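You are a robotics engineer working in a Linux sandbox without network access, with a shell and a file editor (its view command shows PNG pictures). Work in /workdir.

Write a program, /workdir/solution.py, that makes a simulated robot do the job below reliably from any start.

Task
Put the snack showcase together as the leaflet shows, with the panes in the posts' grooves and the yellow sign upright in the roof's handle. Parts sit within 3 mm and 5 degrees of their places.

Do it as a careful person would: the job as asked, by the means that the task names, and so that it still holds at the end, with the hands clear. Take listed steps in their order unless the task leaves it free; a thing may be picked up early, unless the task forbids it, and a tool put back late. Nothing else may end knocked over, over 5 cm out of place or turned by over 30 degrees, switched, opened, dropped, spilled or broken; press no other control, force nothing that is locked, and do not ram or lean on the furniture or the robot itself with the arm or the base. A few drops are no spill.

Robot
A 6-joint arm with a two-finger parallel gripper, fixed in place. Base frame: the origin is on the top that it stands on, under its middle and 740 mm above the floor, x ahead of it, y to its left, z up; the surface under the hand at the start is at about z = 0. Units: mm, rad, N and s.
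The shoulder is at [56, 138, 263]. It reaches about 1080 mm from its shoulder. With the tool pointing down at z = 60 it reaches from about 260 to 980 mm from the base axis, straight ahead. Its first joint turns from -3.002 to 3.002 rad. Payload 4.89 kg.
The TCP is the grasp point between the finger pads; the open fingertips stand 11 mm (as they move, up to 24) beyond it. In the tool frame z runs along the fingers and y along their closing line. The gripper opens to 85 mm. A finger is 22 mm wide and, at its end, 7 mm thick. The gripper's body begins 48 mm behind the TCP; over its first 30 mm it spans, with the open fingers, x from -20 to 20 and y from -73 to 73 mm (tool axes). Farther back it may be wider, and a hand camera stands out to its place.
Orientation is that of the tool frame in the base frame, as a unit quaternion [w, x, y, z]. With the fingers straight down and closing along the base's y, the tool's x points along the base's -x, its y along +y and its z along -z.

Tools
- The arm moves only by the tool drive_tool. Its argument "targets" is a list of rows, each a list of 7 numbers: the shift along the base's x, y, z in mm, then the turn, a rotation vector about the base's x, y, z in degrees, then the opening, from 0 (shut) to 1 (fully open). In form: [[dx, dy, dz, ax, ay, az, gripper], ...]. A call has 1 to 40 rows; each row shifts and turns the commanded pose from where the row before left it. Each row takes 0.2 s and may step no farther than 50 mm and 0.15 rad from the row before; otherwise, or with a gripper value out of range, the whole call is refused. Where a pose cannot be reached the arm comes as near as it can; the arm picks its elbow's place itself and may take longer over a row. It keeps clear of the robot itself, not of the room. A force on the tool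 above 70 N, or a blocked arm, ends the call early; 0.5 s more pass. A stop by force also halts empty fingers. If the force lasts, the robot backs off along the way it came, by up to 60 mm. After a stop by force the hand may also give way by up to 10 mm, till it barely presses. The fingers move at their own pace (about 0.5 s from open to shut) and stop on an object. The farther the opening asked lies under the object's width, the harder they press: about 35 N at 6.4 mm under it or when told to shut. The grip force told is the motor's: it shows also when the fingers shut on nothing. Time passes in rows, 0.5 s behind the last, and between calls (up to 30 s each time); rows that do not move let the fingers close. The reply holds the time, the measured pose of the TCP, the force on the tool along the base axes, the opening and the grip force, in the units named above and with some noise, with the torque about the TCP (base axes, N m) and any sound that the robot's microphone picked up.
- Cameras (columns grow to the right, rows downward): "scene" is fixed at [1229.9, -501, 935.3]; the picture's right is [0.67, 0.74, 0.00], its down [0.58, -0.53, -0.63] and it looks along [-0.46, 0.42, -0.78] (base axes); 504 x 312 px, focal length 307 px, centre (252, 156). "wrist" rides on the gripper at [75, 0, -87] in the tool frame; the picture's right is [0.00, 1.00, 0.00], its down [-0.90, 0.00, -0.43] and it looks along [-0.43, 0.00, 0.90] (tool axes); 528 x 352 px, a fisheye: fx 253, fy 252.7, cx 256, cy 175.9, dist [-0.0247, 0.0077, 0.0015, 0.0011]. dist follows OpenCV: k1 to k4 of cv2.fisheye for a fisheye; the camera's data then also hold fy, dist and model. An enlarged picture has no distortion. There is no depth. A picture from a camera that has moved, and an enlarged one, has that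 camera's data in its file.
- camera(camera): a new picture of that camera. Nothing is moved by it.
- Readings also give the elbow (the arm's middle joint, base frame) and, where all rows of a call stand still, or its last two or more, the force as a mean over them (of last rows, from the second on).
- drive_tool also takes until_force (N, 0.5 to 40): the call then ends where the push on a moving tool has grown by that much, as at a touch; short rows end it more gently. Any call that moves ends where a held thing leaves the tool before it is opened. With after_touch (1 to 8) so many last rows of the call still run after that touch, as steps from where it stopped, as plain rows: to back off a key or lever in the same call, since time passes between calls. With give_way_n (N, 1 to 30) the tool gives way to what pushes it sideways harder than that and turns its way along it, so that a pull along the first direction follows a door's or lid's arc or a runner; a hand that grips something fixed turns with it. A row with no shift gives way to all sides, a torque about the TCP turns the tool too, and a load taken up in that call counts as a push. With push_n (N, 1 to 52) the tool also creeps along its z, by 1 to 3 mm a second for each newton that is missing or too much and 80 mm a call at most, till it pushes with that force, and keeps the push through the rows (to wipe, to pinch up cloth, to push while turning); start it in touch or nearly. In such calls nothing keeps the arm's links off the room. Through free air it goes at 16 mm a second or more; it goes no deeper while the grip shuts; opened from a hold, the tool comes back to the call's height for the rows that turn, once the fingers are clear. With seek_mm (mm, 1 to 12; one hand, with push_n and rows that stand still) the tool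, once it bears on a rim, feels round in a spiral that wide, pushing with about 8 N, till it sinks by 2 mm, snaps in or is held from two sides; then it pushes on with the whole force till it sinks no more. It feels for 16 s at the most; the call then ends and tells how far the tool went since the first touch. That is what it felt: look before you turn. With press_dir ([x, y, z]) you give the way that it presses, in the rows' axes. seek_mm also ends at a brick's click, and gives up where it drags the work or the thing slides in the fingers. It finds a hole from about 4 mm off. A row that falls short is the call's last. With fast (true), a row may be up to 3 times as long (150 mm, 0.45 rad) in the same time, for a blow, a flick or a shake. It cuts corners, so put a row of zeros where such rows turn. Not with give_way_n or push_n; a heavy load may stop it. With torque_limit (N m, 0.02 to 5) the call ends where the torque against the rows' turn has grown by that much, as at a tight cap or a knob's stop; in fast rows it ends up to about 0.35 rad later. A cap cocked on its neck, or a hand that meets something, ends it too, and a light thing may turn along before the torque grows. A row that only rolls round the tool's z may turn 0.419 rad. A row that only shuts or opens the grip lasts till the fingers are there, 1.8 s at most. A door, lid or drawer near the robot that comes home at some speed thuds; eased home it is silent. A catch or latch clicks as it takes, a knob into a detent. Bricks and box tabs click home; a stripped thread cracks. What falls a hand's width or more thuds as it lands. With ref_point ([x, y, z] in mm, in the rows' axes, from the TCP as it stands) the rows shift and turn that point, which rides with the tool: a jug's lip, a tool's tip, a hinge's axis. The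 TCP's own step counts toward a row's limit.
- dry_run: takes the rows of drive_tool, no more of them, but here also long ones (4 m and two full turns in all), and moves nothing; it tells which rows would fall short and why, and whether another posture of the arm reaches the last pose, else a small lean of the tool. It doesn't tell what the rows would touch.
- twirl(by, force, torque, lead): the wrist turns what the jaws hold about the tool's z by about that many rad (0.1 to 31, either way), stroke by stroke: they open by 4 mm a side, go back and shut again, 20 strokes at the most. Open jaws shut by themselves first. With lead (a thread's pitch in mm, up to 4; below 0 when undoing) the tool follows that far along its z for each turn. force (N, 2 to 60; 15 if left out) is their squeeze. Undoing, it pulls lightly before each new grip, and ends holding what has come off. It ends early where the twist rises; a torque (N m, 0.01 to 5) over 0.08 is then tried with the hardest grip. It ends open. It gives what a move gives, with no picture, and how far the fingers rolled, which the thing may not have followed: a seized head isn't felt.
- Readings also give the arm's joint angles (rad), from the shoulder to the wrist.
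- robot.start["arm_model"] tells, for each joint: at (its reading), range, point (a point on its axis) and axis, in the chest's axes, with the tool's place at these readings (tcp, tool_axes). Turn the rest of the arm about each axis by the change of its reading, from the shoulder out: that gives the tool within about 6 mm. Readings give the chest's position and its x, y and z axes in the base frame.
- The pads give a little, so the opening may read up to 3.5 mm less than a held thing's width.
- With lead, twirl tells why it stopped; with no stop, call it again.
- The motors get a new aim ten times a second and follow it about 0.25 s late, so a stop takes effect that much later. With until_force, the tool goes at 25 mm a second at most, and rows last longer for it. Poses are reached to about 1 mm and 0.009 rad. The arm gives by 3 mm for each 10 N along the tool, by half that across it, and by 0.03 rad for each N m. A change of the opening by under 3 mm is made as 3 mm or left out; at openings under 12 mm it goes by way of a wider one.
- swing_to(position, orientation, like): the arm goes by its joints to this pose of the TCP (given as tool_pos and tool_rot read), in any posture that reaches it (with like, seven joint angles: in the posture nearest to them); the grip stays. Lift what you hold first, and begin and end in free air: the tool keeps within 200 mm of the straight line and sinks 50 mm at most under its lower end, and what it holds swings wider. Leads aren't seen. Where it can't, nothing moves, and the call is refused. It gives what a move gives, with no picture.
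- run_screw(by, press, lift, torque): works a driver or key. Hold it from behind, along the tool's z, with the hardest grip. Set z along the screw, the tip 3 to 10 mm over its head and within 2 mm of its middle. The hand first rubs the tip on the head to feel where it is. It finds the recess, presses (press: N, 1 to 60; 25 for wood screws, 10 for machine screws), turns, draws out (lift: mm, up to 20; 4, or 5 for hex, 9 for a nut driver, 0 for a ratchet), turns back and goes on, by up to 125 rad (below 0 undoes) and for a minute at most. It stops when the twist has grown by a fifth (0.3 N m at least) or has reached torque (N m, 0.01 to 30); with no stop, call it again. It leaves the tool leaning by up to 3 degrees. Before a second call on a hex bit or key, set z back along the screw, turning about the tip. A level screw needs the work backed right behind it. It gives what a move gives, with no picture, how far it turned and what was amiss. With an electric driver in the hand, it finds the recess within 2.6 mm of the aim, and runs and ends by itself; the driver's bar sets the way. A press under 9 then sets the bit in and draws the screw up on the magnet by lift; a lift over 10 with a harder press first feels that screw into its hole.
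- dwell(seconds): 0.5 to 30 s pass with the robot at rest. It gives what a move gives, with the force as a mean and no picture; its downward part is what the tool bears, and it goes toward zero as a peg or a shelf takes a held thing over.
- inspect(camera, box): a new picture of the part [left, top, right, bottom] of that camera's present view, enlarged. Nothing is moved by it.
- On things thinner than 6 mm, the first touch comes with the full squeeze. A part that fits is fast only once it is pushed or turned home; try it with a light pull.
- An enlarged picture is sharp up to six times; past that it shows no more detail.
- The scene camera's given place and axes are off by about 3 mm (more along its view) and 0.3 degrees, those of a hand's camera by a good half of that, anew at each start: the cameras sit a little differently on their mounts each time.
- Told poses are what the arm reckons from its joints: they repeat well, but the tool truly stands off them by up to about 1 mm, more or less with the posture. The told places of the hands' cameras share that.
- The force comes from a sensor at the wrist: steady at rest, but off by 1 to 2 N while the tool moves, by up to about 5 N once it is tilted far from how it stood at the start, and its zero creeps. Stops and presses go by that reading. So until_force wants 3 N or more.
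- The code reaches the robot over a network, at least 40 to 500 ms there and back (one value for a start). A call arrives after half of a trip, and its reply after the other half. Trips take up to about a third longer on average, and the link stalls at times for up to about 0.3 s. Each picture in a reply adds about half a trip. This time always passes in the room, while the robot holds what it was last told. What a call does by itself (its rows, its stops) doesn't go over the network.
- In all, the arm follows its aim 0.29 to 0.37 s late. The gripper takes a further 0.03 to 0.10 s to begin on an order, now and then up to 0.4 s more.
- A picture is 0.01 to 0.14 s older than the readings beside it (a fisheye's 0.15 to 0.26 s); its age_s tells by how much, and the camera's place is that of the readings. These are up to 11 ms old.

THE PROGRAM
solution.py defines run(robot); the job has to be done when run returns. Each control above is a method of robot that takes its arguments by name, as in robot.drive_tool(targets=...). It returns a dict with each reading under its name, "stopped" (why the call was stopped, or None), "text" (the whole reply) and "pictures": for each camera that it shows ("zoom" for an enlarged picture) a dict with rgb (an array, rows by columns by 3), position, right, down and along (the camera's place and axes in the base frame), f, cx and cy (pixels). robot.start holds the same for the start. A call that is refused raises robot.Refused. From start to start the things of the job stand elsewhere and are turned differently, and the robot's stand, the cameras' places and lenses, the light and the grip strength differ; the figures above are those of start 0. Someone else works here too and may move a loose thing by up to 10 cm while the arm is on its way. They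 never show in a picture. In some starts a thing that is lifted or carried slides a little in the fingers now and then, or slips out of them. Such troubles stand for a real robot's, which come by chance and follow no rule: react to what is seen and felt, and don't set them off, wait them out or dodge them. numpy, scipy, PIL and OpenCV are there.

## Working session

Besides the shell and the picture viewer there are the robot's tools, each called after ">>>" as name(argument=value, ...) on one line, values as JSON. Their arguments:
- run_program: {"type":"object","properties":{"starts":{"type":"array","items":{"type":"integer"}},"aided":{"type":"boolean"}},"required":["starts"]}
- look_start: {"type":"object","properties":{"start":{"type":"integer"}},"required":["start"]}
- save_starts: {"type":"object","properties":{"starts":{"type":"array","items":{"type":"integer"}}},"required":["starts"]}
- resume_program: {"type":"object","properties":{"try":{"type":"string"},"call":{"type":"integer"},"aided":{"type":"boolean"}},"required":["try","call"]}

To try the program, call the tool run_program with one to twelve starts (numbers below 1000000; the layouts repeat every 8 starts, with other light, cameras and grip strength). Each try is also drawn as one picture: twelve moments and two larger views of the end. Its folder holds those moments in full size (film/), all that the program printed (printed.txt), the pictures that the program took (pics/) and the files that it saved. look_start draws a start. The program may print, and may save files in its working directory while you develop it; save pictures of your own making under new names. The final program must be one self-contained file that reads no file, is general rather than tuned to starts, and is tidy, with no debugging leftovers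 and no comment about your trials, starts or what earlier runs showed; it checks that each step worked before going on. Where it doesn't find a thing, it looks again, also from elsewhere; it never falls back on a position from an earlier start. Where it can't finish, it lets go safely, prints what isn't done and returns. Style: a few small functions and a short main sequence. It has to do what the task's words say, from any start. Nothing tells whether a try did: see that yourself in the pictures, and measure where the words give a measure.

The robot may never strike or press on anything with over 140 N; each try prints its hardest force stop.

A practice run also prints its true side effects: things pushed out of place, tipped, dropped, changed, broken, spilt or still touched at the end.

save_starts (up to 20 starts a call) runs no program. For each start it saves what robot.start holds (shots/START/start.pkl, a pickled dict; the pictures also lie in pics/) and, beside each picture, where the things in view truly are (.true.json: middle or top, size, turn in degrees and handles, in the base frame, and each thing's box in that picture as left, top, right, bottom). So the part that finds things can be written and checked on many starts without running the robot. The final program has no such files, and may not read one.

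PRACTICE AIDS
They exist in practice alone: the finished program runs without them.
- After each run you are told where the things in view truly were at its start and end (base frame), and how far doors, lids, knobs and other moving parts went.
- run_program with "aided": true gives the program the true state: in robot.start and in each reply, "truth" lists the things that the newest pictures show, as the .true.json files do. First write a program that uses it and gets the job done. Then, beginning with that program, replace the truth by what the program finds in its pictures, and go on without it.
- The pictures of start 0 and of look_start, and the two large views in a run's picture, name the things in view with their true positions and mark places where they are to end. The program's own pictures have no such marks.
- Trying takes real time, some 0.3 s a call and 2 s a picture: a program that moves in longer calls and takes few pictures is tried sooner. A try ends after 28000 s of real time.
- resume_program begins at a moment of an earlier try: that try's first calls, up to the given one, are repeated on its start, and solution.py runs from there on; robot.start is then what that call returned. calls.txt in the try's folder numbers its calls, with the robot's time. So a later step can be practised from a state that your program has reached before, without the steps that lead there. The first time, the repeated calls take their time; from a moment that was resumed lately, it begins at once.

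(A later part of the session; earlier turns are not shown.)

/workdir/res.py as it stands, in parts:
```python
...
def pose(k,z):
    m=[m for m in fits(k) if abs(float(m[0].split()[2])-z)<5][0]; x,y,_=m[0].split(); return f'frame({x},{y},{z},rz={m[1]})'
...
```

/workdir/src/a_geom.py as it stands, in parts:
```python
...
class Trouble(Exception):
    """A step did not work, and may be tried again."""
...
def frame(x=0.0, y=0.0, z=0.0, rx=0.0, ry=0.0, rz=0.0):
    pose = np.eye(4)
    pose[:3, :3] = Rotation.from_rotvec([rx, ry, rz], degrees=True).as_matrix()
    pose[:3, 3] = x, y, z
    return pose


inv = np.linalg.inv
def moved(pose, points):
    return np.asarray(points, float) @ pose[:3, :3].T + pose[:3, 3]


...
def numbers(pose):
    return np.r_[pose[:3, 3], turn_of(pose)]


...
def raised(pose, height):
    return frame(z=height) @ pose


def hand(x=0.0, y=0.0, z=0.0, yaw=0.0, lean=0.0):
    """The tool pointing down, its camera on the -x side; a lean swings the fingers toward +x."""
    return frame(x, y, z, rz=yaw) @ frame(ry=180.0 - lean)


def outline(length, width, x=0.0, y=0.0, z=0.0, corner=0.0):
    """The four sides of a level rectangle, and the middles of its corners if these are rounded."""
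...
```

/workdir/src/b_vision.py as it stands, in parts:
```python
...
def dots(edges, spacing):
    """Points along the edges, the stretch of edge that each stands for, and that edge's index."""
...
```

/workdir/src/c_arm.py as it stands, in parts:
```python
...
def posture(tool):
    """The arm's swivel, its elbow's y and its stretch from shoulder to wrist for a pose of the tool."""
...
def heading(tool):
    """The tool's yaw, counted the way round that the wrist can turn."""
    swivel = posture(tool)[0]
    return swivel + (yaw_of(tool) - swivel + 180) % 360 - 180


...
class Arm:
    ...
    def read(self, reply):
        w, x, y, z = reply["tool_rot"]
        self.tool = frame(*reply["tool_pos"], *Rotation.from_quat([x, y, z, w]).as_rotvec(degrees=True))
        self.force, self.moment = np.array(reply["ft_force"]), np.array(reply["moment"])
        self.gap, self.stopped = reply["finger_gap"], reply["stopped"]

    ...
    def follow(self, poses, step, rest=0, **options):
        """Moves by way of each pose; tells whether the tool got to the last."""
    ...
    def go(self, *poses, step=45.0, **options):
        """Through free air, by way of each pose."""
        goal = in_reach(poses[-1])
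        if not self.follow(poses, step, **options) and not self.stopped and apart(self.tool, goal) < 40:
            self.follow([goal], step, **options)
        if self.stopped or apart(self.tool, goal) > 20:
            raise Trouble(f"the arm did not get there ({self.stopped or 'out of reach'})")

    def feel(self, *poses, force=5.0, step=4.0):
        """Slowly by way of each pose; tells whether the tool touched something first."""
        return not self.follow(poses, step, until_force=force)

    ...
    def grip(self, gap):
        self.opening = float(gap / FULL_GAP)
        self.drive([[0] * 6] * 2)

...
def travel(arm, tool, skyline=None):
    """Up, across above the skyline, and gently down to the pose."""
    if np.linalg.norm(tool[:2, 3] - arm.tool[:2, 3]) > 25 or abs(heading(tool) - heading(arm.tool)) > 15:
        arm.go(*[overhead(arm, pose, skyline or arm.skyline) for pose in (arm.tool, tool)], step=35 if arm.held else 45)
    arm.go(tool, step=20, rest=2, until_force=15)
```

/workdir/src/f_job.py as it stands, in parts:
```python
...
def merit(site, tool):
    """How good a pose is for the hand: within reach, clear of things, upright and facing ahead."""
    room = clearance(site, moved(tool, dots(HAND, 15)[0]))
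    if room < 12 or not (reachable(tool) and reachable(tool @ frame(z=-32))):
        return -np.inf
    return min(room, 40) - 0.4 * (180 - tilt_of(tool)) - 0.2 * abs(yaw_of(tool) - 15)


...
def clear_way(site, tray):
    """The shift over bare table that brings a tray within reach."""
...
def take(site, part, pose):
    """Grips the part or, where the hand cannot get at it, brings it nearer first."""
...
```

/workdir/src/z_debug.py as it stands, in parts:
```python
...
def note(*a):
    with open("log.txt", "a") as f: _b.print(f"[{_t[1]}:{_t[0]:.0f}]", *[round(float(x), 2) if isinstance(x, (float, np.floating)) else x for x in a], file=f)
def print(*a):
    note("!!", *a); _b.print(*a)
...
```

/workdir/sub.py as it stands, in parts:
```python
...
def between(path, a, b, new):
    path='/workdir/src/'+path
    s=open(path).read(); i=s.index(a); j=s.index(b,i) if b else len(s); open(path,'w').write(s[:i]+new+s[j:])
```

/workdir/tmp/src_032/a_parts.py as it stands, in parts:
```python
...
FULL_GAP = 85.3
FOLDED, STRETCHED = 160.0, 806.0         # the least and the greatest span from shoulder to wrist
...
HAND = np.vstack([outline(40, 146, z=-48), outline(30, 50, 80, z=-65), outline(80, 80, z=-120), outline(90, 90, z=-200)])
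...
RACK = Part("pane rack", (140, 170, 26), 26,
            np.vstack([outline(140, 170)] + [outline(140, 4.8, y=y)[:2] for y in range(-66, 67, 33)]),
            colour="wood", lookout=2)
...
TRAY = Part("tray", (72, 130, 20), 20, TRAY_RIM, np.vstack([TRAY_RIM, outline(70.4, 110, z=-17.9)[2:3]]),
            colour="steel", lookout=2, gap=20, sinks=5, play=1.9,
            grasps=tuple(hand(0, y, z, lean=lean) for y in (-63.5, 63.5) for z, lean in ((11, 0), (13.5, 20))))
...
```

```bash
cd /workdir && cat src/b_vision.py src/d_find.py
```

```text
# ---------------------------------------------------------------- fitting edge models to pictures

class View:
    """A picture from the hand, with its camera's pose corrected by the calibrated mount."""

    def __init__(self, picture, mount, gap, tool=None):
        told = np.eye(4)
        told[:3] = np.column_stack([picture[key] for key in ("right", "down", "along", "position")])
        self.lens, self.tool = picture, told @ inv(CAMERA) if tool is None else tool
        self.camera, self.hidden = self.tool @ CAMERA @ mount, gripper_boxes(self.tool, gap)
        self.image = cv2.GaussianBlur(np.sqrt(picture["rgb"].astype(np.float32) + 8) * 16, (0, 0), 0.6)

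    def project(self, points):
        return project(self.lens, self.camera, points)

    def sample(self, pixels):
        flat = pixels.reshape(len(pixels), -1, 2).astype(np.float32)
        colours = cv2.remap(self.image, flat, None, cv2.INTER_LINEAR, borderMode=cv2.BORDER_REPLICATE)
        return colours.reshape(*pixels.shape[:-1], 3)

    def shows(self, points, boxes=()):
        """Which points lie inside the picture and behind none of the boxes (pose, low, high)."""
        pixels = self.project(points)
        seen = np.all((pixels > 3) & (pixels < np.array(self.image.shape[1::-1]) - 4), -1)
        for pose, low, high in [*self.hidden, *boxes]:
            eye, ends = moved(inv(pose), self.camera[:3, 3]), moved(inv(pose), points.reshape(-1, 3))
            cuts = (np.array([low, high]) - eye)[:, None] / (ends - eye + 1e-9)
            seen &= (cuts.min(0).max(-1).clip(0) > cuts.max(0).min(-1).clip(None, 1)).reshape(seen.shape)
        return seen


def project(lens, camera, points):
    x, y, z = np.moveaxis(moved(inv(camera), points), -1, 0)
    if "dist" in lens:
        off_axis = np.maximum(np.hypot(x, y), 1e-9)
        angle = np.arctan2(off_axis, z)
        scale = angle * np.polyval([*lens["dist"][::-1], 1.0], angle ** 2) / off_axis
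    else:
        scale = 1 / np.maximum(z, 1e-3)
    return np.stack([lens["f"] * x * scale + lens["cx"], lens.get("fy", lens["f"]) * y * scale + lens["cy"]], -1) - 0.5


def gripper_boxes(tool, gap):
    """What of the hand itself can stand in the camera's way."""
    tip, inner = fingertip(gap) + 1, gap / 2 - 1
    boxes = [(tool, (-40, -75, -120), (21, 75, -46))]
    knuckle = np.linspace((inner + 28, tip - 43), (68, -54), 4)
    for side in (tool, tool @ frame(rz=180)):
        boxes += [(side, (-12, inner, -60), (12, inner + 10, tip)),
                  (side, (-12, inner, -60), (12, inner + 19, tip - 12)),
                  (side, (-20, max(inner - 22, min(inner, 10)), -60), (20, inner + 20, tip - 42))]
        boxes += [(side, (-14, inner, -60), (14, y, z)) for y, z in knuckle]
    return boxes


def fingertip(gap):
    """How far the fingertips stand beyond the TCP."""
    return np.sqrt(57.15 ** 2 - (gap / 2 - 5.4) ** 2) - 33.0


def dots(edges, spacing):
    """Points along the edges, the stretch of edge that each stands for, and that edge's index."""
    points, stretches, owners = [], [], []
    for index, (a, b) in enumerate(edges):
        count = int(np.clip(np.linalg.norm(b - a) / spacing, 2, 24))
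        points.append(a + np.outer((np.arange(count) + 1) / (count + 1), b - a))
        stretches.append(np.tile((b - a) / (count + 1), (count, 1)))
        owners += [index] * count
    return np.vstack(points), np.vstack(stretches), np.array(owners)


class Probe:
    """The contrast across a model's edges in one view, as far to each side as `spans` can move them."""
    STEP = 0.5

    def __init__(self, view, edges, pose, spans, boxes=(), spacing=5.0):
        points, stretches, owners = dots(edges, spacing)
        seen = view.shows(moved(pose, points), boxes)
        if seen.sum() < 4:
            raise Trouble("too little of it is in view")
        self.view, self.points, self.owners = view, points[seen], owners[seen]
        self.pixels = view.project(moved(pose, self.points))
        along = (view.project(moved(pose, self.points + stretches[seen] / 100)) - self.pixels) * 100
        length = np.linalg.norm(along, axis=1, keepdims=True) + 1e-9
        self.normals = along[:, ::-1] * (1, -1) / length
        self.slopes = np.stack([self.offsets(pose @ frame(*step)) * 100 for step in np.eye(6) / 100], -1)
        self.reach = int(min((np.abs(self.slopes) @ spans).max(), 120)) + 8
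        across = np.arange(-self.reach, self.reach + 0.1, self.STEP)
        strip = (self.pixels[:, None, None] + across[:, None, None] * self.normals[:, None, None]
                 + np.linspace(-0.5, 0.5, 15)[:, None] * (along / length * length.clip(4, 24))[:, None, None])
        change = gaussian_filter1d(view.sample(strip).mean(2), 1.2, axis=1, order=1) / self.STEP
        self.contrast = np.linalg.norm(change, axis=-1)
        self.grain = np.clip(np.percentile(self.contrast, 30), 0.3, 1.2)

    def offsets(self, pose):
        return np.sum((self.view.project(moved(pose, self.points)) - self.pixels) * self.normals, -1)

    def votes(self, steps, blur):
        """How well the edges are backed after each of these small steps of the pose."""
        strength = self.contrast / (self.contrast + 8 * self.grain)
        strength = maximum_filter1d(strength, 2 * int(blur / self.STEP) + 1, axis=1)
        total = np.zeros(len(steps))
        for row, slope in zip(strength, self.slopes):
            total += row.take(((steps @ slope + self.reach) / self.STEP + 0.5).astype(int), mode="clip")
        return total

    def peaks(self, width):
        """The offset of the best edge near each point, and whether there is one."""
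        c = self.contrast
        across = np.arange(1, c.shape[1] - 1) * self.STEP - self.reach
        tops = (c[:, 1:-1] >= c[:, :-2]) & (c[:, 1:-1] > c[:, 2:]) & (c[:, 1:-1] > 3 * self.grain)
        worth = tops * c[:, 1:-1] * np.exp(-0.5 * (across / width) ** 2)
        best, rows = worth.argmax(1), np.arange(len(c))
        left, middle, right = (c[rows, best + k] for k in range(3))
        fine = 0.5 * (left - right) / np.minimum(left - 2 * middle + right, -1e-6)
        return across[best] + fine.clip(-1, 1) * self.STEP, tops[rows, best] & (np.abs(across[best]) < 2.5 * width)


def search(views, edges, pose, spans, **options):
    """The best pose on a grid of steps within `spans`, and that grid's pitch."""
    probes = [Probe(view, edges, pose, spans, **options) for view in views]
    gains = np.sqrt(np.mean(np.vstack([p.slopes for p in probes]) ** 2, 0))
    pitch = 0.8
    while np.prod(2 * np.ceil(spans * gains / pitch) + 1) > 60000:
        pitch *= 1.15
    counts = np.ceil(spans * gains / pitch).astype(int)
    axes = [np.linspace(-span, span, 2 * count + 1) for span, count in zip(spans, counts)]
    steps = np.stack(np.meshgrid(*axes), -1).reshape(-1, 6)
    best = steps[np.argmax(sum(p.votes(steps, 0.6 * pitch) for p in probes) - 0.3 * steps ** 2 @ (spans + 1e-3) ** -2)]
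    return pose @ frame(*best), spans / np.maximum(counts, 1)


def fit(views, edges, pose, spans, slack=0.0, **options):
    """The pose near `pose` at which the edges match the views, and the share of them that do.

    `spans` (x, y, z, rx, ry, rz) are searched; `slack` is given only to the final adjustment.
    """
    spans, slack = np.array(spans, float), np.array(slack)
    pose, pitch = search(views, edges, pose, spans, **options)
    pose, _ = search(views, edges, pose, np.minimum(spans, 2.5 * pitch), **options)
    prior, total = 1 / np.maximum(spans + slack, 1e-4) ** 2, np.zeros(6)
    for width in (2.0, 1.5, 1.2, 1.0):
        probes = [Probe(view, edges, pose, np.zeros(6), **options) for view in views]
        offsets, found = np.hstack([p.peaks(width) for p in probes])
        slopes, step = np.vstack([p.slopes for p in probes]), np.zeros(6)
        for _ in range(4):
            weights = found / (1 + ((offsets - slopes @ step) / (0.5 * width)) ** 2)
            step = np.linalg.solve((slopes.T * weights) @ slopes + np.diag(prior),
                                   (slopes.T * weights) @ offsets - prior * total)
        pose, total = pose @ frame(*step), total + step
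    return pose, np.mean(found * (np.abs(offsets - slopes @ step) < 1.2))


def best_fit(fits):
    return max(fits, key=lambda result: result[1])


# ---------------------------------------------------------------- spotting things by colour

CELL = 3.0
MAP_X, MAP_Y = np.meshgrid(np.arange(60, 1300, CELL), np.arange(-520, 400, CELL))


def colour_maps(view, height):
    """The view laid flat on a level plane, as maps of how well each cell fits each material."""
    points = np.stack([MAP_X, MAP_Y, np.full_like(MAP_X, height)], -1)
    seen = view.shows(points)
    r, g, b = np.moveaxis(2 * np.log(cv2.GaussianBlur(view.sample(view.project(points)), (0, 0), 0.7)), -1, 0)
    warm, green = r - b, g - (r + b) / 2
    table = seen & (warm <= np.percentile(warm[seen], 30)) if seen.any() else ~seen
    warm, green = warm - np.median(warm[table]), green - np.median(green[table])

    def over(value, low, high):
        return np.clip((value - low) / (high - low), 0, 1).astype(np.float32) * seen

    thing = over(warm, 0.2, 0.33)
    return {"thing": thing + np.float32(0.5) * ~seen,
            "steel": thing * over(warm, 0.85, 0.7) * over(abs(green), 0.11, 0.07),
            "wood": thing * over(green, 0.0, 0.04) * np.maximum(over(warm, 0.65, 0.8), over(green, 0.04, 0.08)),
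            "red": thing * over(green, -0.05, -0.1)}


def spot(view, part):
    """Level poses at which a patch of the part's colour and size lies in the view, the best first."""
    maps, (length, width) = colour_maps(view, part.rests), part.size[:2]
    rows, columns = MAP_X.shape
    side = int(np.hypot(rows, columns))

    def box(image, margin):
        size = [2 * int(round((extent / 2 + margin) / CELL - 0.5)) + 1 for extent in (length, width)]
        return cv2.boxFilter(image, -1, size, normalize=False), size[0] * size[1]

    yaws, scores = np.arange(-90, 90, 4.0), []
    for yaw in yaws:
        turn = cv2.getRotationMatrix2D((columns / 2, rows / 2), yaw, 1)
        turn[:, 2] += (side - columns) / 2, (side - rows) / 2
        own, thing = (cv2.warpAffine(maps[key], turn, (side, side), borderValue=0.5 * (key == "thing"))
                      for key in (part.colour, "wood" if part.colour == "wood" else "thing"))
        (inside, cells), (near, few), (far, many) = box(own, -2), box(thing, 5), box(thing, 14)
        score = inside / cells - (far - near) / (many - few)
        scores.append(cv2.warpAffine(score, turn, (columns, rows), flags=cv2.WARP_INVERSE_MAP))
    best, turns, found = np.max(scores, 0), np.argmax(scores, 0), []
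    while best.max() > 0.45 and len(found) < 6:
        cell = np.unravel_index(best.argmax(), best.shape)
        found.append((best[cell], frame(MAP_X[cell], MAP_Y[cell], part.rests, rz=yaws[turns[cell]])))
        best[np.hypot(MAP_X - MAP_X[cell], MAP_Y - MAP_Y[cell]) < 0.9 * min(length, width) + 10] = 0
    return found


# ---------------------------------------------------------------- finding things

LOOKOUTS = [in_reach(hand(x, y, z, lean=lean)) for y in (-100, -260, 40)
            for x, z, lean in ((400, 430, -15), (640, 430, 0), (860, 400, 10))]


@dataclass
class Site:
    """What is known of the work place."""
    arm: Arm
    base: np.ndarray = None
    leaflet: float = 130.0                       # the y up to which the hand has room in front of the leaflet
    origin: np.ndarray = None                    # where the latest part was taken from
    bare: np.ndarray = None                      # a spot on the table that has been cleared
    blocked: list = field(default_factory=list)  # poses of the tool in which the fingers met something
    seen: dict = field(default_factory=dict)     # where things were last measured
    built: list = field(default_factory=list)    # the parts that are in, with their places
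    stock: dict = field(default_factory=lambda: {part: list(spots) for part, spots in SPOTS.items()})


def box_of(part, pose, margin=1):
    return pose, part.corners.min(0) - margin, part.corners.max(0) + margin


def covers(site):
    """Boxes round the parts that can hide the base."""
    arm = site.arm
    boxes = [box_of(part, site.base @ place) for part, place in site.built if part in (TRAY, POST)]
    return boxes + ([box_of(arm.held, arm.tool @ arm.hold)] if arm.held else [])


def face(arm, pose, distance, yaw, lean=0.0, slant=14.0):
    """Brings the camera to where it sees the pose's origin clear of the fingers."""
    tool = hand(yaw=yaw, lean=lean)
    ray = (tool @ frame(ry=-slant))[:3, 2]
    tool = frame(*(pose[:3, 3] - distance * ray - moved(tool, CAMERA[:3, 3]))) @ tool
    tool[1, 3] = min(tool[1, 3], arm.leftmost)
    travel(arm, overhead(arm, tool, arm.skyline))


def levelled(pose, height):
    return frame(*pose[:2, 3], height, rz=yaw_of(pose))


def measure(arm, edges, pose, spans, slack=(0, 0, 1.5, 0.3, 0.3, 0), **options):
    view = arm.look(moved(pose, edges), margin=12 + spans[0])
    return fit([view], edges, pose, spans, slack, **options)


def look_over(site, part, pose):
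    """Measures a thing from above, leaning out from the robot's foot where it lies close to that."""
    lean, slant = (-20, 22) if pose[0, 3] < 430 else (0, 14)
    aside = 110 if part is BLOCK else 240 if site.arm.held is ROOF else 0    # to see past the posts or the roof
    face(site.arm, pose @ frame(y=-aside), 150 + 0.65 * max(part.size[:2]), yaw_of(pose), lean, slant)
    if part is not BASE:
        return measure(site.arm, part.edges, pose, (20, 20, 0, 0, 0, 7))
    # A wide search can take a pane's top for the base's edge, so a narrow one is made too.
    return best_fit(measure(site.arm, part.edges, pose, spans, boxes=covers(site))
                    for spans in ((6, 6, 0, 0, 0, 2), (20, 20, 0, 0, 0, 7)))


def candidates(view, part):
    """Rough poses of the part in a view: the clear ones from near to far, then the doubtful ones."""
    found = []
    for score, pose in spot(view, part):
        if part is RACK:
            pose = max((pose @ frame(rz=turn) for turn in (0, 90, -90, 180)), key=lambda p: sign_colour(view, p))
        try:
            score += fit([view], part.edges[:4], pose, (16, 16, 0, 0, 0, 6))[1]
        except Trouble:
            continue
        if score > 1.2:
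            found.append((np.hypot(*pose[:2, 3]) if score > 1.45 else 1e4 / score, pose))
    return [pose for _, pose in sorted(found, key=lambda pair: pair[0])]


def sign_colour(view, rack):
    """How yellow it is where the sign would stand in this rack."""
    points = moved(rack, [(x, y, 30) for x in range(-50, 51, 10) for y in range(-90, -40, 2)])
    _, green, blue = np.log(view.sample(view.project(points))).T
    return np.percentile(green - blue, 90)


def sightings(site, part):
    """Rough poses of a thing: where it was last seen, then from one lookout after another."""
    if part in site.seen:
        yield site.seen[part]
    for tool in [LOOKOUTS[part.lookout]] + LOOKOUTS:
        travel(site.arm, tool)
        yield from candidates(site.arm.look(), part)[:3]


def find(site, part):
    """The measured pose of a thing that stands on the table."""
    for rough in sightings(site, part):
        try:
            pose, support = look_over(site, part, rough)
        except Trouble:
            continue
        if support > (0.55 if part is RACK else 0.7):
            site.seen[part] = levelled(pose, part.rests)
            return site.seen[part]
    raise Trouble(f"no {part.name} is to be seen")


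def see_post(site, part, guess):
    travel(site.arm, frame(*guess[:3, 3], rz=(yaw_of(guess) + 45) % 90 - 45) @ hand(z=45))
    guess = frame(*guess[:3, 3], rz=yaw_of(site.arm.tool))
    pose, support = measure(site.arm, part.close_edges, guess, (14, 10, 0, 0, 0, 3), (0, 0, 1, 1, 1, 0),
                            spacing=part.spacing, boxes=[box_of(BASE, site.base)])
    return levelled(pose, guess[2, 3]), support


def see_pane(site, part, guess):
    """A pane may lean a little in its slot. Its ends are too faint to be measured."""
    height = part.size[2]
    for aside in (-70, -35, 60):
        face(site.arm, guess @ frame(y=aside), 180, yaw_of(guess), 10)
        pose, support = measure(site.arm, part.edges, guess, (0, 9, 0, 0, 0, 0), (0, 0, 1, 2, 0.3, 0.3))
        if support > 0.75:
            break
    across = (inv(guess) @ pose)[1, 3]
    return guess @ frame(z=-height, rx=-np.degrees(across / height)) @ frame(z=height), support


def see_sign(site, part, guess):
    """The sign may lean in its slot and be shifted along it. One view alone can take the slot for its top."""
    top, views = frame(z=part.size[2]), []
    for aside in (-70, 60):
        face(site.arm, guess @ frame(y=aside), 200, yaw_of(guess), 10)
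        views.append(site.arm.look(moved(guess, outline(230, 30))))
    foot, support = best_fit(fit(views, moved(top, part.edges), guess @ inv(top) @ frame(along), (8, 0.5, 0, 7, 0, 0),
                                 (0, 0.5, 1, 1, 0.3, 0.3)) for along in range(-60, 61, 15))
    return foot @ top, support


def views_of(arm, pose, distance, edges):
    """Pictures of the edges from three sides."""
    views, yaw = [], (yaw_of(pose) + 90) % 180 - 90
    for x, y in ((0.1, -0.35), (-0.3, 0), (0.1, 0.35)):
        aim = frame(*pose[:3, 3], rz=yaw) @ frame(x * distance, y * distance)
        face(arm, aim, distance, yaw, -20 * (aim[0, 3] < 430), 8)
        views.append(arm.look(moved(pose, edges)))
    return views


def survey(site, part, guess):
    """Measures a part's whole pose."""
    views = views_of(site.arm, guess, 140 + 0.65 * max(part.size[:2]), part.edges)
    return fit(views, part.edges, guess, (5, 5, 4, 2, 3, 2), 1.0)


def see(site, part, guess):
    """The measured pose of a part that stands about as guessed, or None if it is not there."""
    way = {POST: see_post, SHORT_PANE: see_pane, LONG_PANE: see_pane, SIGN: see_sign}.get(part, survey)
    pose, support = way(site, part, guess)
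    note("see", part.name, numbers(inv(guess) @ pose), support)
    return pose if support > (0.8 if part is SIGN else 0.68) else None


def locate(site, part):
    """The pose of the next part of this kind, on the table or in its holder."""
    if part not in HOLDERS:
        return find(site, part)
    holder, spots = find(site, HOLDERS[part]), site.stock[part]
    for _ in range(len(spots)):
        pose = see(site, part, holder @ spots[0])
        if pose is not None:
            return pose
        spots.append(spots.pop(0))
    raise Trouble(f"no {part.name} is to be seen")


def base_stayed(site):
    """Tells from above the next place whether the base is still where it was."""
    pose, support = fit([site.arm.look()], BASE.edges, site.base, (5, 5, 0, 0, 0, 2), (0, 0, 1, 0, 0, 0),
                        boxes=covers(site))
    note("base", numbers(inv(site.base) @ pose), support)
    return support > 0.55 and apart(levelled(pose, BASE.rests), site.base) < 2.2


def follow_base(site):
    """Measures the base anew; the earlier, finer measurement stays unless the base has been pushed."""
    pose, support = look_over(site, BASE, site.base)
    pose = levelled(pose, BASE.rests)
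    note("follow", numbers(inv(site.base) @ pose), support)
    if support > 0.88 and np.abs(moved(pose, BASE.corners) - moved(site.base, BASE.corners)).max() > 1.3:
        site.base = site.seen[BASE] = pose


def calibrate_wrist(arm, base):
    """Finds how the camera sits on its mount, from the fingers and from the base seen from three sides."""
    sights = []
    for yaw in (90, 0, -90):
        face(arm, base, 360 if yaw == 0 else 300, yaw_of(base) + yaw)
        view = arm.look(moved(base, BASE.edges))
        pose, support = fit([view], BASE.edges, base, (9, 9, 7, 0, 0, 2))
        if support < 0.7:
            raise Trouble("the base is no longer where it was")
        sights.append((view, BASE.edges, pose))
    face(arm, base, 290, yaw_of(base) - 90, slant=30)
    view = arm.look(moved(arm.tool, FINGERS * (1, 0.95, 1) + (12, 0, 0)))
    view.hidden = []
    sights.append((view, FINGERS, fit([view], FINGERS, view.tool, (4, 4, 7, 0, 0, 0), 0.5, spacing=1.5)[0]))
    probes = [Probe(view, edges, pose, np.zeros(6), spacing=5 if edges is BASE.edges else 0.8)
              for view, edges, pose in sights]
    peaks = [probe.peaks(1.5) for probe in probes]

    def misfit(x):
        parts = [x[:3] / 4, x[3:6] / 0.4, x[9:11] / 0.1, [x[8] / 0.2]]
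        for probe, (offsets, found) in zip(probes, peaks):
            probe.view.camera = probe.view.tool @ CAMERA @ frame(*x[:6])
            pose = probe.view.tool if probe is probes[-1] else base @ frame(*x[6:])
            parts.append((probe.offsets(pose) - offsets)[found] * (0.5 if probe is probes[-1] else 1))
        return np.concatenate(parts)

    best = least_squares(misfit, np.zeros(12), loss="soft_l1", f_scale=0.3).x
    arm.mount = frame(*best[:6])
    return levelled(base @ frame(*best[6:]), BASE.rests)
```

```bash
cd /workdir && cat src/e_hunt.py src/z_debug.py; cat tmp/h1.py; cat res.py mkres.sh sub.py
```

```text
# ---------------------------------------------------------------- hunting for a part that has fallen

HUNTING_GROUNDS = [frame(x, y) for y in (-230, 20) for x in (340, 600, 860)]


def pixel_at(image, pixels, *layer):
    column, row = np.moveaxis((pixels + 0.5).clip(0, np.array(image.shape[:-3:-1]) - 1).astype(int), -1, 0)
    return image[(*layer, row, column)]


def edge_gauge(view):
    """A measure of how far the points of a rim lie from sharp edges that run its way."""
    (dx, dy), soft = ([cv2.Sobel(cv2.GaussianBlur(view.image, (0, 0), blur), cv2.CV_32F, *order)
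                       for order in ((1, 0), (0, 1))] for blur in (0.6, 3.0))
    edges = cv2.Canny(dx.astype(np.int16), dy.astype(np.int16), 20, 45, L2gradient=True) > 0
    edges &= np.hypot(dx, dy).max(-1) > 1.7 * np.hypot(*soft).max(-1)
    slope = np.take_along_axis(np.arctan2(dy, dx), np.hypot(dx, dy).argmax(-1)[..., None], -1)[..., 0]
    maps = [cv2.distanceTransform(np.uint8(~edges | (np.abs(np.cos(slope - k * np.pi / 8)) > 0.3)), cv2.DIST_L2, 3)
            for k in range(8)]
    maps = np.pad(maps, ((0, 0), (1, 1), (1, 1)), constant_values=5)

    def misfit(pixels, run, reach):
        direction = np.round(np.arctan2(run[..., 1], run[..., 0]) / (np.pi / 8)).astype(int) % 8
        return pixel_at(maps, pixels + 1, direction).clip(0, reach)

    return misfit


def tint_gauge(view):
    """A measure that is least where the inside of a rim is greener than its outside, and more like glass."""
    r, g, b = np.moveaxis(2 * np.log(cv2.GaussianBlur(view.image, (0, 0), 0.8)), -1, 0)
    table = b - r > np.percentile(b - r, 60)
    red, blue = (colour - g - np.median((colour - g)[table]) for colour in (r, b))
    tints = (0.6, 20 * red + 13.3 * blue), (0.4, 5 * np.log(np.hypot(red - 0.06, blue + 0.34) + 0.08))

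    def misfit(pixels, run, reach):
        inward = run[..., ::-1] * (1, -1) / (np.linalg.norm(run, axis=-1, keepdims=True) + 1e-9)
        inward *= reach * np.sign(np.sum(inward * (pixels.mean((1, 2), keepdims=True) - pixels), -1))[:, :, :1, None]
        return sum(weight * (pixel_at(tint, pixels + inward) - pixel_at(tint, pixels - inward)).clip(-1, 1)
                   for weight, tint in tints)

    return misfit


def placed(points, guesses):
    """The points as each guess (place, yaw and two tilts) puts them."""
    turns = Rotation.from_euler("ZYX", guesses[:, 3:], degrees=True).as_matrix()
    return points @ turns.transpose(0, 2, 1) + guesses[:, None, :3]


def likely_poses(views, gauge, edges, guesses, possible=lambda guesses: guesses):
    """The guesses nudged to where a rim fits all views, with their misfits; the best first."""
    dice, gauges = np.random.default_rng(0), [(view, gauge(view)) for view in views]
    rim = np.linspace(*edges.transpose(1, 0, 2), 11, axis=1)[:, 1::2]

    def misfits(tries, reach):
        points = placed(rim.reshape(-1, 3), tries).reshape(-1, *rim.shape)
        sights = ((view.project(points), misfit) for view, misfit in gauges)
        return np.mean([misfit(at, at[:, :, -1:] - at[:, :, :1], reach).mean((1, 2)) for at, misfit in sights], 0)

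    guesses = possible(guesses)
    guesses = guesses[np.argsort(misfits(guesses, 14))[:400]]
    for spread in np.geomspace(8, 0.3, 14):
        nudges = dice.normal(0, spread, (30, *guesses.shape)) * (dice.random((30, *guesses.shape)) < 0.5)
        tries = possible(np.vstack([guesses, *(guesses + nudges)]))
        costs = misfits(tries, 2 + spread).reshape(-1, len(guesses))
        guesses, costs = tries[costs.argmin(0) * len(guesses) + np.arange(len(guesses))], costs.min(0)
    for cost, (*place, yaw, pitch, roll) in zip(np.sort(costs), guesses[np.argsort(costs)]):
        yield frame(*place, rz=yaw) @ frame(ry=pitch) @ frame(rx=roll), cost


def scatter(centre, spans, count):
    return np.random.default_rng(0).uniform(-1, 1, (count, 6)) * spans + (*centre[:3, 3], yaw_of(centre), 0, 0)


def matches(views, part, centre, spans, parted):
    """Up to six fitted poses of the part that lie `parted` (x, y, z) from each other, each with its support."""
    found, guesses = [], scatter(centre, (*spans, 35, 35), 120000)
    guesses[::2, 4:] = 0
    guesses[:, 2] = guesses[:, 2].clip(part.rests)
    for guess, _ in likely_poses(views, edge_gauge, part.edges[:4], guesses):
        new = all(np.any(np.abs(guess - other)[:3, 3] > parted) for other in found)
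        if new and len(found) < 6 and guess[2, 3] > part.rests - 5:
            found.append(guess)
            with suppress(Trouble):
                yield fit(views, part.edges, guess, (1, 1, 1, 1, 1, 1), 2.0)


def crispness(views, part, pose):
    """The share of the edges that stand out sharply, as a rim does and the sheen inside it does not."""
    profiles = np.vstack([Probe(view, part.edges, pose, np.zeros(6)).contrast for view in views])
    return np.mean(profiles[:, 14:-14].max(1) > 3 * np.median(profiles, 1))


def strays(site, part, centre):
    """Measured poses of the parts of this kind that lie round the centre."""
    centre, (length, width) = frame(*centre[:2, 3], part.rests + 35), part.size[:2]
    far = views_of(site.arm, centre, 400, outline(420, 380))
    for rough, support in matches(far, part, centre, (180, 160, 55, 90), (25, 25, 200)):
        note("rough", numbers(rough), support)
        if support > 0.65:
            rough = levelled(rough, rough[2, 3] + 15)
            near = views_of(site.arm, rough, 140 + 0.65 * max(length, width), outline(length + 40, width + 40))
            for pose, support in matches(near, part, rough, (20, 20, 35, 10), (10, 10, 10)):
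                note("hunt", part.name, numbers(pose), support, crispness(near, part, pose))
                if support > 0.65 and crispness(near, part, pose) > 0.68:
                    yield levelled(pose, part.rests) if pose[2, 3] < part.rests + 4.5 else pose


def post_from(arm, lying):
    """A lying post's own frame; its foot is the darker end."""
    view = arm.look(moved(lying, LYING_POST.edges))

    def brightness(pose):
        return view.sample(view.project(moved(pose, [(x, y, 0) for x in range(55, 76, 4) for y in (-7, 7)]))).mean()

    return max(lying, lying @ frame(rz=180), key=brightness) @ POST_IN_LYING


def back_in_holder(site, part):
    """The pose of the part if it has dropped straight back."""
    return levelled(site.origin @ frame(z=-part.size[2]), part.rests)


def in_slot(site, part, pose):
    """The pose of a pane, measured finer if it stands in a slot of the rack."""
    along, across, _ = moved(inv(site.seen[RACK]) @ pose, (0, 0, -part.size[2]))
    slot = 33 * np.round(across / 33)
    if tilt_of(pose) > 9 or abs(across - slot) > 7 or abs(slot) > 66:
        return pose
    upright_there = site.seen[RACK] @ frame(along, slot, part.rests - RACK.rests)
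    pose = see(site, part, upright_there)
    return upright_there if pose is None else pose


def pane_poses(site, part, views, centre):
    """Poses of a pane's middle in which it rests on the table, on the rack or in a slot, and fits the views."""
    rim, rack = outline(*part.size[::2])[..., [0, 2, 1]], site.seen[RACK]
    points = np.linspace(*rim.transpose(1, 0, 2), 12).reshape(-1, 3)

    def resting(guesses):
        x, y, z = np.moveaxis(moved(inv(rack), placed(points, guesses)), -1, 0)
        slotted = (np.abs(guesses[:, 5:]) < 6) & (np.abs(y - 33 * np.round(y / 33)) < 5)
        floor = np.where((np.abs(x) < 70) & (np.abs(y) < 85), -20 * slotted, -RACK.rests)
        sunk = (floor - z).max(1)
        return guesses + np.outer(np.clip(0, sunk - 6, sunk + 2), np.eye(6)[2])

    others = [rack @ spot for kind in PANES for spot in site.stock[kind]]
    others += [site.base @ place for kind, place in site.built if kind in PANES]
    guesses = np.vstack([scatter(centre, (150, 150, 0, 25, 20, 90), 50000), scatter(centre, (70, 60, 0, 3, 3, 22), 20000)])
    for pose, misfit in likely_poses(views, tint_gauge, rim, guesses, resting):
        if all(np.abs(moved(inv(other) @ pose, rim)[..., 1]).max() > 17 for other in others):
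            yield pose, misfit


def fallen_pane(site, part):
    """The pose of a pane that stands, leans or lies about the place that it was taken from; or None."""
    centre, views = levelled(site.origin @ frame(z=-part.size[2] / 2), 55), []
    with suppress(Trouble):
        find(site, RACK)
    for aside, lean in ((-260, 15), (-110, 15), (110, 15), (40, 38), (-60, 33)):
        face(site.arm, centre @ frame(y=aside), 380, yaw_of(centre), lean, 10)
        views.append(site.arm.look(moved(centre, outline(440, 380))))
    note("views", _dump(site, part, views, f"fallen{_t[1]}.pkl"))
    pose, misfit = next(pane_poses(site, part, views, centre), (None, 0))
    if misfit > -0.55:    # among other panes its tint hardly shows, but its top edge does
        return see(site, part, back_in_holder(site, part))
    note("fallen", numbers(pose), misfit)
    return in_slot(site, part, pose @ frame(rx=180 * (pose[2, 2] < 0)) @ frame(z=part.size[2] / 2))


def hunt(site, part, *centres):
    """The pose of a part that lies astray, sought round these centres and then all over the table; or None."""
    if part in SHEETS:
        return fallen_pane(site, part) if part in PANES and site.origin is not None else None
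    known = [site.base @ place for built, place in site.built if built is part]
    for centre in [*centres, *HUNTING_GROUNDS]:
        for pose in strays(site, LYING_POST if part is POST else part, centre):
            if all(apart(pose, other) > 12 for other in known):
                return post_from(site.arm, pose) if part is POST else pose
    return None




# ---- development only
import builtins as _b, pickle as _pickle
np.set_printoptions(precision=2, suppress=True, linewidth=200)
_n = [0]; _t = [0, 0]
def note(*a):
    with open("log.txt", "a") as f: _b.print(f"[{_t[1]}:{_t[0]:.0f}]", *[round(float(x), 2) if isinstance(x, (float, np.floating)) else x for x in a], file=f)
def print(*a):
    note("!!", *a); _b.print(*a)
def debug_plan(site): return PLAN[len(site.built):]
def debug_trouble(site, part, trouble):
    arm = site.arm
    note("   at", numbers(arm.tool)[:3], "gap", arm.gap, "F", arm.force, str(arm.stopped)[:90])
    arm.look(); arm.robot.camera(camera="scene")
_read = Arm.read
def _logged(self, reply):
    _read(self, reply); _t[0] = reply["t"]
    if self.stopped and "changed by as much" not in self.stopped or "thud" in reply.get("text", "") or (self.held and self.gap < 1): note("   reply:", reply["text"][:600].replace("\n", " | "))
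Arm.read = _logged
_Arm_init = Arm.__init__
class _Count:
    def __init__(self, robot): self._r = robot; self.start = robot.start; self.Refused = robot.Refused
    def __getattr__(self, name):
        def call(**k):
            _t[1] += 1
            return getattr(self._r, name)(**k)
        return call
Arm.__init__ = lambda self, robot: _Arm_init(self, _Count(robot))
_fit = fit
def fit(views, edges, pose, spans, *a, **k):
    out = _fit(views, edges, pose, spans, *a, **k)
    if "dist" not in views[0].lens:
        _n[0] += 1
        note(f"  fit{_n[0]} n={len(edges)}", out[0][:3, 3], round(yaw_of(out[0]), 2), "d", numbers(inv(pose) @ out[0]), f"sup {out[1]:.2f}")
        v = views[0]
        im = cv2.resize(np.ascontiguousarray(v.lens["rgb"][:, :, ::-1]), None, fx=1.5, fy=1.5, interpolation=cv2.INTER_CUBIC)
        P = moved(out[0], dots(edges, k.get("spacing", 5.0))[0]); P = P[v.shows(P, k.get("boxes", ()))]
        for u in v.project(P):
            cv2.circle(im, tuple(int(round(c * 16)) for c in ((u + .5) * 1.5 - .5)), 16, (255, 0, 255), -1, cv2.LINE_AA, 4)
        cv2.imwrite(f"fit{_n[0]:03d}.jpg", im, [cv2.IMWRITE_JPEG_QUALITY, 80])
    return out
def _dump(site, part, views, name):
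    r = site.arm.robot.camera(camera="wrist")
    T = r.get("truth") or []
    T = T["things"] if isinstance(T, dict) else T
    T = [t for t in T if "pane" in t["name"] or "sign" in t["name"]]
    _pickle.dump(dict(views=[(v.lens, site.arm.gap) for v in views], mount=site.arm.mount, rack=site.seen[RACK], block=site.seen[BLOCK], base=site.base,
                      part=part.name, built=len(site.built), origin=site.origin, truth=T, leftmost=site.arm.leftmost, leaflet=site.leaflet, bare=site.bare,
                      stock={p.name: s for p, s in site.stock.items()}, wide=r["pictures"]["wrist"], call=_t[1]), open(name, "wb"))
exec(open('dev.py').read())
for x,y in ((1067,-222),(1144,-225),(1170,-230),(1180,-290)):
  tray=frame(x,y,20); outward=np.degrees(np.arctan2(y,x)); pull=-np.array([np.cos(np.radians(outward+12)),np.sin(np.radians(outward+12)),0])
  for flip in (180,0):
    row=[]
    for lean in (40,46,55,62,70,78):
        best=[]
        for df in (0,6,12,20):
            h=frame(*(tray[:3,3]+18*pull-(0,0,13)))@hand(yaw=outward+df-flip,lean=-lean if flip else lean)@frame(11 if flip else -11,0,-24)
            best.append(round(max(posture(h)[2],posture(raised(h,25))[2])))
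        low=moved(h,dots(HAND,15)[0])[:,2].min()
        row.append(f'{lean}:{best} low{low:.0f} hd{heading(h)-posture(h)[0]:.0f}')
    print(x,y,flip,' '.join(row))
"""res.py RUN nbuilt [python lines] -> tmp/r.py : restores the site for resume_program"""
import sys,re
d='runs/'+sys.argv[1]; L=open(d+'/log.txt').read(); n=int(sys.argv[2])
g=lambda pat:','.join(re.search(pat,L)[1].split()[:6])
fits=lambda k:[m for m in re.findall(r'fit\d+ n=%d \[(.*?)\] (\S+) d.*sup (\S+)'%k,L) if float(m[2])>0.55]
def pose(k,z):
    m=[m for m in fits(k) if abs(float(m[0].split()[2])-z)<5][0]; x,y,_=m[0].split(); return f'frame({x},{y},{z},rz={m[1]})'
bare=re.search(r'grasp tray \[(.*?)\]',L)
open('tmp/r.py','w').write(f'''
def get_bearings(site):
    site.arm.mount = frame({g(r'mount \[(.*?)\]')})
    site.base = site.seen[BASE] = frame({g(r'base \[(.*?)\]')})
    site.seen[BLOCK] = {pose(4,24)}; site.seen[RACK] = {pose(14,26)}
    site.built = list(PLAN[:{n}]); site.bare = {'frame('+','.join(bare[1].split())+')' if bare else None}
    for p, _ in site.built: site.stock.get(p, [0]).pop(0)
    site.arm.leftmost, site.leaflet = site.base[1, 3] + (280, 300)
    site.arm.opening = site.arm.gap / FULL_GAP if site.arm.gap > 1 else 0
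    site.arm.skyline = max([182] + [q[2, 3] + 52 + 27 * (p is ROOF) for p, q in site.built])
    site.arm.robot.start = dict(site.arm.robot.start, pictures=site.arm.robot.camera(camera="wrist")["pictures"])
    site.arm.go(raised(site.arm.tool, 30))
''')
#!/bin/bash
cd /workdir; python3 res.py $1 $2; cat tmp/r.py tmp/pres.py $3 > tmp/x3.py; ./build.sh dev tmp/x3.py
def sub(path, old, new):
    path='/workdir/src/'+path
    s=open(path).read(); assert s.count(old)==1,(path,old,s.count(old)); open(path,'w').write(s.replace(old,new))
def between(path, a, b, new):
    path='/workdir/src/'+path
    s=open(path).read(); i=s.index(a); j=s.index(b,i) if b else len(s); open(path,'w').write(s[:i]+new+s[j:])
```

```bash
cd /workdir && cat dev.py | head -30; grep -n "tray" runs/051_start10/log.txt | sed -n 1,14p; cat > tmp/h2.py <<'E'
exec(open('dev.py').read())
for x,y,yaw in ((1067,-222,0),(1144,-225,0),(1160,-230,0),(1180,-290,0)):
  tray=frame(x,y,20,rz=yaw); outward=np.degrees(np.arctan2(y,x))
  for px,py,pz in ((-18,0,-13),(-27,0,-7),(-27,30,-7),(-26,50,-7),(-31,54,-3)):
    row=[]
    for lean in (40,46,55,62):
        best=[]
        for df in (0,6,12):
            h=frame(*moved(tray,(px,py,pz)))@hand(yaw=outward+df-180,lean=-lean)@frame(11,0,-24)
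            best.append(round(max(posture(h)[2],posture(raised(h,25))[2])))
        low=moved(h,dots(HAND,15)[0])[:,2].min()
        row.append(f'{lean}:{best} low{low:.0f}')
    print(x,y,(px,py,pz),' '.join(row), f'hd{heading(h)-posture(h)[0]:.0f}')
E
python3 tmp/h2.py
```

```text
import sys; sys.path.insert(0,'.')
for _f in ('a_geom','a_parts','b_vision','c_arm','d_find','e_hunt','f_job'): exec(open(f'src/{_f}.py').read())
import devtools as dv, json, time
np.set_printoptions(precision=2,suppress=True,linewidth=200)
def truth(s):
    T={}
    for k in range(s%8,16,8):
      for c in ('scene','wrist'):
        for t in json.load(open(f'shots/{k}/pics/000_{c}.true.json'))['things']:
            if t['centre'] not in [u['centre'] for u in T.get(t['name'],[])]: T.setdefault(t['name'],[]).append(t)
    return T
def V(path,mount=np.eye(4),gap=85.3):
    return View(dv.pk(path)[0] if path.endswith('pkl') else dv.load(path),mount,gap)
def overlay(v,edges,pose,sc=2,im=None,col=(255,0,255),boxes=()):
    if im is None: im=cv2.resize(v.lens['rgb'],None,fx=sc,fy=sc,interpolation=cv2.INTER_CUBIC)
    P=moved(pose,dots(edges,3)[0]); P=P[v.shows(P,boxes)]
    for u in v.project(P): cv2.circle(im,tuple(int(round(c*16)) for c in ((u+.5)*sc-.5)),16,col,-1,cv2.LINE_AA,4)
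    return im
import glob,re
def runinfo(d):
    L=open(d+'/log.txt').read()
    return frame(*map(float,re.search(r'mount \[(.*?)\]',L)[1].split()[:6])), frame(*map(float,re.search(r'base \[(.*?)\]',L)[1].split()))

def note(*a): pass
def pic_at(d,pos,zoom=True):
    """the picture(s) of run d taken nearest to this camera position"""
    fs=sorted(glob.glob(f'{d}/pics/*_{"zoom" if zoom else "wrist"}.json')); return [f[:-5]+'.png' for f in fs if np.linalg.norm(np.array(json.load(open(f))['position'])-pos)<1]
def pic_of_fit(d,n):
    """the picture under fitNNN.jpg, by likeness"""
    ref=cv2.imread(f'{d}/fit{n:03d}.jpg'); best=None
23:[72:117] grasp tray [ 826.92 -241.05   20.      0.      0.      0.19] [  0.  -63.5  11.    0.  180.    0. ] 20
25:[81:135] grab tray 2.8 [-0.3  0.3  0.7] [ 0.23  0.25 -0.6   0.11  0.23 -0.04]
29:[86:140] hold tray [-0.19  0.12  0.03 -0.03  0.63 -0.3 ] 0.84
30:[91:149] lower tray True [ 0.23 -0.45  0.21  0.21 -0.19 -0.21] [0.1 0.4 0.5] [-0.08 -0.01  0.  ]
32:[103:162] see tray [ 1.03  0.06 -0.71 -1.21  0.64 -1.09] 0.82
34:[109:173] grasp tray [ 931.44 -234.     20.      0.      0.      0.65] [  0.  -63.5  13.5   0.  160.    0. ] 20
36:[116:189] grab tray 2.8 [-0.3 -0.3  0.7] [ 0.04 -0.51  0.52  0.14  0.08  0.16]
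40:[121:195] hold tray [0.35 0.05 0.03 0.17 0.76 0.06] 0.86
41:[123:200] lower tray True [ 0.1  -0.49  0.08  0.12  0.09  0.03] [ 0.3 -0.4 -0.5] [0.07 0.05 0.03]
43:[135:213] see tray [ 1.23  0.26 -0.45 -0.63 -2.61  0.04] 0.83
60:[391:1054] !! the tray does not go in; not done: tray, post, post, post, post, short pane, short pane, long pane, long pane, roof, sign
1067 -222 (-18, 0, -13) 40:[771, 771, 773] low56 46:[761, 761, 763] low51 55:[754, 754, 756] low41 62:[754, 755, 758] low33 hd-154
1067 -222 (-27, 0, -7) 40:[761, 762, 764] low62 46:[751, 751, 754] low57 55:[743, 744, 746] low47 62:[744, 745, 748] low39 hd-153
1067 -222 (-27, 30, -7) 40:[755, 755, 757] low62 46:[745, 745, 747] low57 55:[738, 737, 739] low47 62:[738, 738, 741] low39 hd-155
1067 -222 (-26, 50, -7) 40:[753, 752, 754] low62 46:[743, 742, 743] low57 55:[735, 735, 736] low47 62:[736, 736, 737] low39 hd-157
1067 -222 (-31, 54, -3) 40:[747, 746, 747] low66 46:[737, 736, 737] low61 55:[729, 728, 730] low51 62:[729, 729, 731] low43 hd-157
1144 -225 (-18, 0, -13) 40:[847, 848, 849] low56 46:[837, 837, 839] low51 55:[829, 829, 832] low41 62:[829, 829, 832] low33 hd-155
1144 -225 (-27, 0, -7) 40:[838, 838, 840] low62 46:[827, 827, 830] low57 55:[819, 819, 822] low47 62:[819, 819, 822] low39 hd-155
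1144 -225 (-27, 30, -7) 40:[832, 832, 833] low62 46:[821, 821, 823] low57 55:[813, 813, 815] low47 62:[813, 813, 815] low39 hd-157
1144 -225 (-26, 50, -7) 40:[830, 829, 831] low62 46:[819, 819, 820] low57 55:[811, 810, 812] low47 62:[811, 810, 812] low39 hd-158
1144 -225 (-31, 54, -3) 40:[824, 823, 824] low66 46:[813, 813, 814] low61 55:[805, 804, 806] low51 62:[804, 804, 806] low43 hd-158
1160 -230 (-18, 0, -13) 40:[864, 864, 866] low56 46:[853, 854, 856] low51 55:[845, 846, 848] low41 62:[845, 846, 849] low33 hd-155
1160 -230 (-27, 0, -7) 40:[854, 855, 857] low62 46:[844, 844, 846] low57 55:[835, 836, 838] low47 62:[835, 836, 839] low39 hd-155
1160 -230 (-27, 30, -7) 40:[849, 849, 850] low62 46:[838, 838, 840] low57 55:[830, 829, 831] low47 62:[829, 829, 832] low39 hd-157
1160 -230 (-26, 50, -7) 40:[846, 846, 847] low62 46:[836, 835, 837] low57 55:[827, 827, 829] low47 62:[827, 827, 829] low39 hd-158
1160 -230 (-31, 54, -3) 40:[840, 840, 841] low66 46:[830, 829, 830] low61 55:[821, 820, 822] low51 62:[821, 820, 822] low43 hd-158
1180 -290 (-18, 0, -13) 40:[897, 898, 900] low56 46:[887, 887, 889] low51 55:[878, 879, 881] low41 62:[878, 879, 882] low33 hd-155
1180 -290 (-27, 0, -7) 40:[888, 888, 890] low62 46:[877, 878, 880] low57 55:[868, 869, 872] low47 62:[868, 869, 872] low39 hd-155
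1180 -290 (-27, 30, -7) 40:[881, 881, 882] low62 46:[870, 870, 872] low57 55:[861, 861, 863] low47 62:[861, 861, 864] low39 hd-157
1180 -290 (-26, 50, -7) 40:[877, 877, 879] low62 46:[867, 866, 868] low57 55:[858, 858, 859] low47 62:[858, 857, 860] low39 hd-158
1180 -290 (-31, 54, -3) 40:[871, 871, 872] low66 46:[860, 860, 862] low61 55:[852, 851, 853] low51 62:[851, 851, 853] low43 hd-158
```

```bash
cd /workdir && cp -r src tmp/src_051 && python3 - <<'E'
from sub import *
between('f_job.py','def pull_nearer','def take(','''def drag(arm, tool, shift):
    """Presses the shut fingers on a thing and slides it."""
    arm.grip(0)
    travel(arm, raised(tool, 30))
    arm.feel(raised(tool, -3))
    note("press", numbers(arm.tool), arm.force)
    arm.follow([frame(*shift) @ arm.tool], 5, push_n=5, press_dir=[0, 0, -1])
    note("drawn", numbers(arm.tool), arm.force)
    arm.go(raised(arm.tool, 40), step=15)
    arm.grip(FULL_GAP)


def fingernail(point, facing, lean):
    """The hand reaching outward, with the lowest edge of its shut fingers at this point."""
    return frame(*point) @ hand(yaw=facing - 180, lean=-lean) @ frame(11, 0, -24)


def pull_nearer(site, tray):
    """Hooks the shut fingers into a far tray and slides it over the table."""
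    arm, shift = site.arm, clear_way(site, tray)
    outward = np.degrees(np.arctan2(tray[1, 3], tray[0, 3]))
    facing = np.clip(np.degrees(np.arctan2(-shift[1], -shift[0])), outward + 12, outward + 30)
    pull = shift / np.linalg.norm(shift)
    hooks = [(inset, fingernail(tray[:3, 3] + inset * pull - (0, 0, 13), facing, lean))
             for lean, inset in ((40, 10), (40, 18), (46, 18))]
    inset, hook = min(hooks, key=lambda pair: max(posture(raised(pair[1], 25))[2], STRETCHED))
    site.seen.pop(TRAY, None)
    if posture(hook)[2] > STRETCHED + 3:    # at the arm's limit only its nearest corner is to be had
        corners = moved(tray, outline(60, 108, z=-6)).reshape(-1, 3)
        hook = min((fingernail(corner, outward + 6, 55) for corner in corners), key=lambda tool: posture(tool)[2])
        if posture(hook)[2] > STRETCHED + 8:
            raise Trouble("it lies beyond the arm's reach")
        return drag(arm, hook, 45 * pull)
    arm.grip(0)
    travel(arm, raised(hook, 30))
    if not arm.feel(hook):
        arm.feel(frame(*(shift + (24 - inset) * pull)) @ hook, force=8, step=5)
    arm.go(frame(*(-8 * pull)) @ arm.tool, frame(*(-8 * pull + (0, 0, 50))) @ arm.tool, step=15)
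    arm.grip(FULL_GAP)


def draw_over_rack(site, part, pose):
    """Slides a pane that lies flat on the rack till its near end stands out."""
    rack = site.seen[RACK]
    x, y, z = moved(inv(rack) @ pose, (0, 0, -part.size[2] / 2))
    tools = [rack @ frame(50, np.clip(y, -40, 40), 4, ry=-lean) @ hand(z=24, yaw=yaw)
             for lean in (0, 15, 30) for yaw in (0, 90, -90)]
    tool = max(tools, key=lambda tool: merit(site, tool))
    if abs(pose[2, 1]) < 0.9 or abs(z) > 12 or x < -35 or merit(site, tool) == -np.inf:
        raise Trouble("the hand cannot get at it")
    drag(site.arm, tool, -min(x + 45, 110) * rack[:3, 0])


''')
E
sed -n 40,50p runs/051_start10/log.txt | cut -c1-200; sed -n 128,160p runs/051_start10/calls.txt | cut -c1-140; cat tmp/pres.py
```

```text
[121:195] hold tray [0.35 0.05 0.03 0.17 0.76 0.06] 0.86
[123:200] lower tray True [ 0.1  -0.49  0.08  0.12  0.09  0.03] [ 0.3 -0.4 -0.5] [0.07 0.05 0.03]
[135:213]   fit20 n=8 [ 523.27 -140.93   71.55] 9.37 d [ 1.23  0.26 -0.45 -0.63 -2.61  0.04] sup 0.83
[135:213] see tray [ 1.23  0.26 -0.45 -0.63 -2.61  0.04] 0.83
[141:226]   fit21 n=8 [1067.47 -222.41   19.32] -11.33 d [ 2.33  1.01 -0.68 -0.01  0.4  -1.33] sup 0.95
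[157:276]   fit22 n=8 [1145.   -223.54   19.48] -7.5 d [ 2.05 -0.33 -0.52 -0.07  0.32 -1.5 ] sup 0.93
[173:328]   fit23 n=8 [1145.34 -223.39   19.78] -7.52 d [ 2.37 -0.15 -0.22 -0.05  0.33 -1.52] sup 0.97
[189:382]   fit24 n=8 [1144.98 -223.48   19.71] -7.52 d [ 2.02 -0.27 -0.29 -0.07  0.33 -1.52] sup 0.95
[205:435]   fit25 n=8 [1145.15 -223.75   19.58] -7.55 d [ 2.21 -0.52 -0.42 -0.06  0.32 -1.55] sup 0.95
[221:488]   fit26 n=8 [1145.32 -223.51   19.77] -7.54 d [ 2.36 -0.26 -0.23 -0.05  0.33 -1.54] sup 0.96
[237:540]   fit27 n=8 [1145.26 -223.46   19.75] -7.52 d [ 2.29 -0.22 -0.25 -0.05  0.32 -1.52] sup 0.96
128 207.3 s drive_tool
129 207.4 s inspect
130 209.0 s drive_tool
131 210.3 s drive_tool
132 210.4 s inspect
133 212.1 s drive_tool
134 213.4 s drive_tool
135 213.5 s inspect
136 216.9 s drive_tool
137 218.2 s drive_tool
138 218.2 s camera
139 222.6 s drive_tool
140 226.0 s drive_tool
141 226.1 s inspect
142 228.4 s drive_tool
143 229.6 s drive_tool
144 229.7 s camera
145 232.0 s drive_tool
146 238.7 s drive_tool
147 246.1 s drive_tool
148 248.6 s drive_tool
149 254.3 s drive_tool
150 256.0 s drive_tool
151 257.7 s drive_tool
152 265.0 s drive_tool
153 266.3 s drive_tool
154 266.4 s camera
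155 271.2 s drive_tool
156 275.6 s drive_tool
157 275.7 s inspect
158 278.1 s drive_tool
159 279.4 s drive_tool
160 279.5 s camera

_gb = get_bearings
def get_bearings(site):
    _gb(site)
    part = PLAN[len(site.built)][0]
    _keep[:] = site.seen[RACK] @ site.stock[part].pop(0), site.arm.tool
    site.arm.grip(FULL_GAP)
_keep = []
_wh = whereabouts
def whereabouts(site, part, target):
    if _keep:
        site.origin, site.arm.left_at = _keep; _keep.clear()
        return hunt(site, part, site.origin)
    return _wh(site, part, target)
def debug_plan(site): return PLAN[len(site.built):]
```

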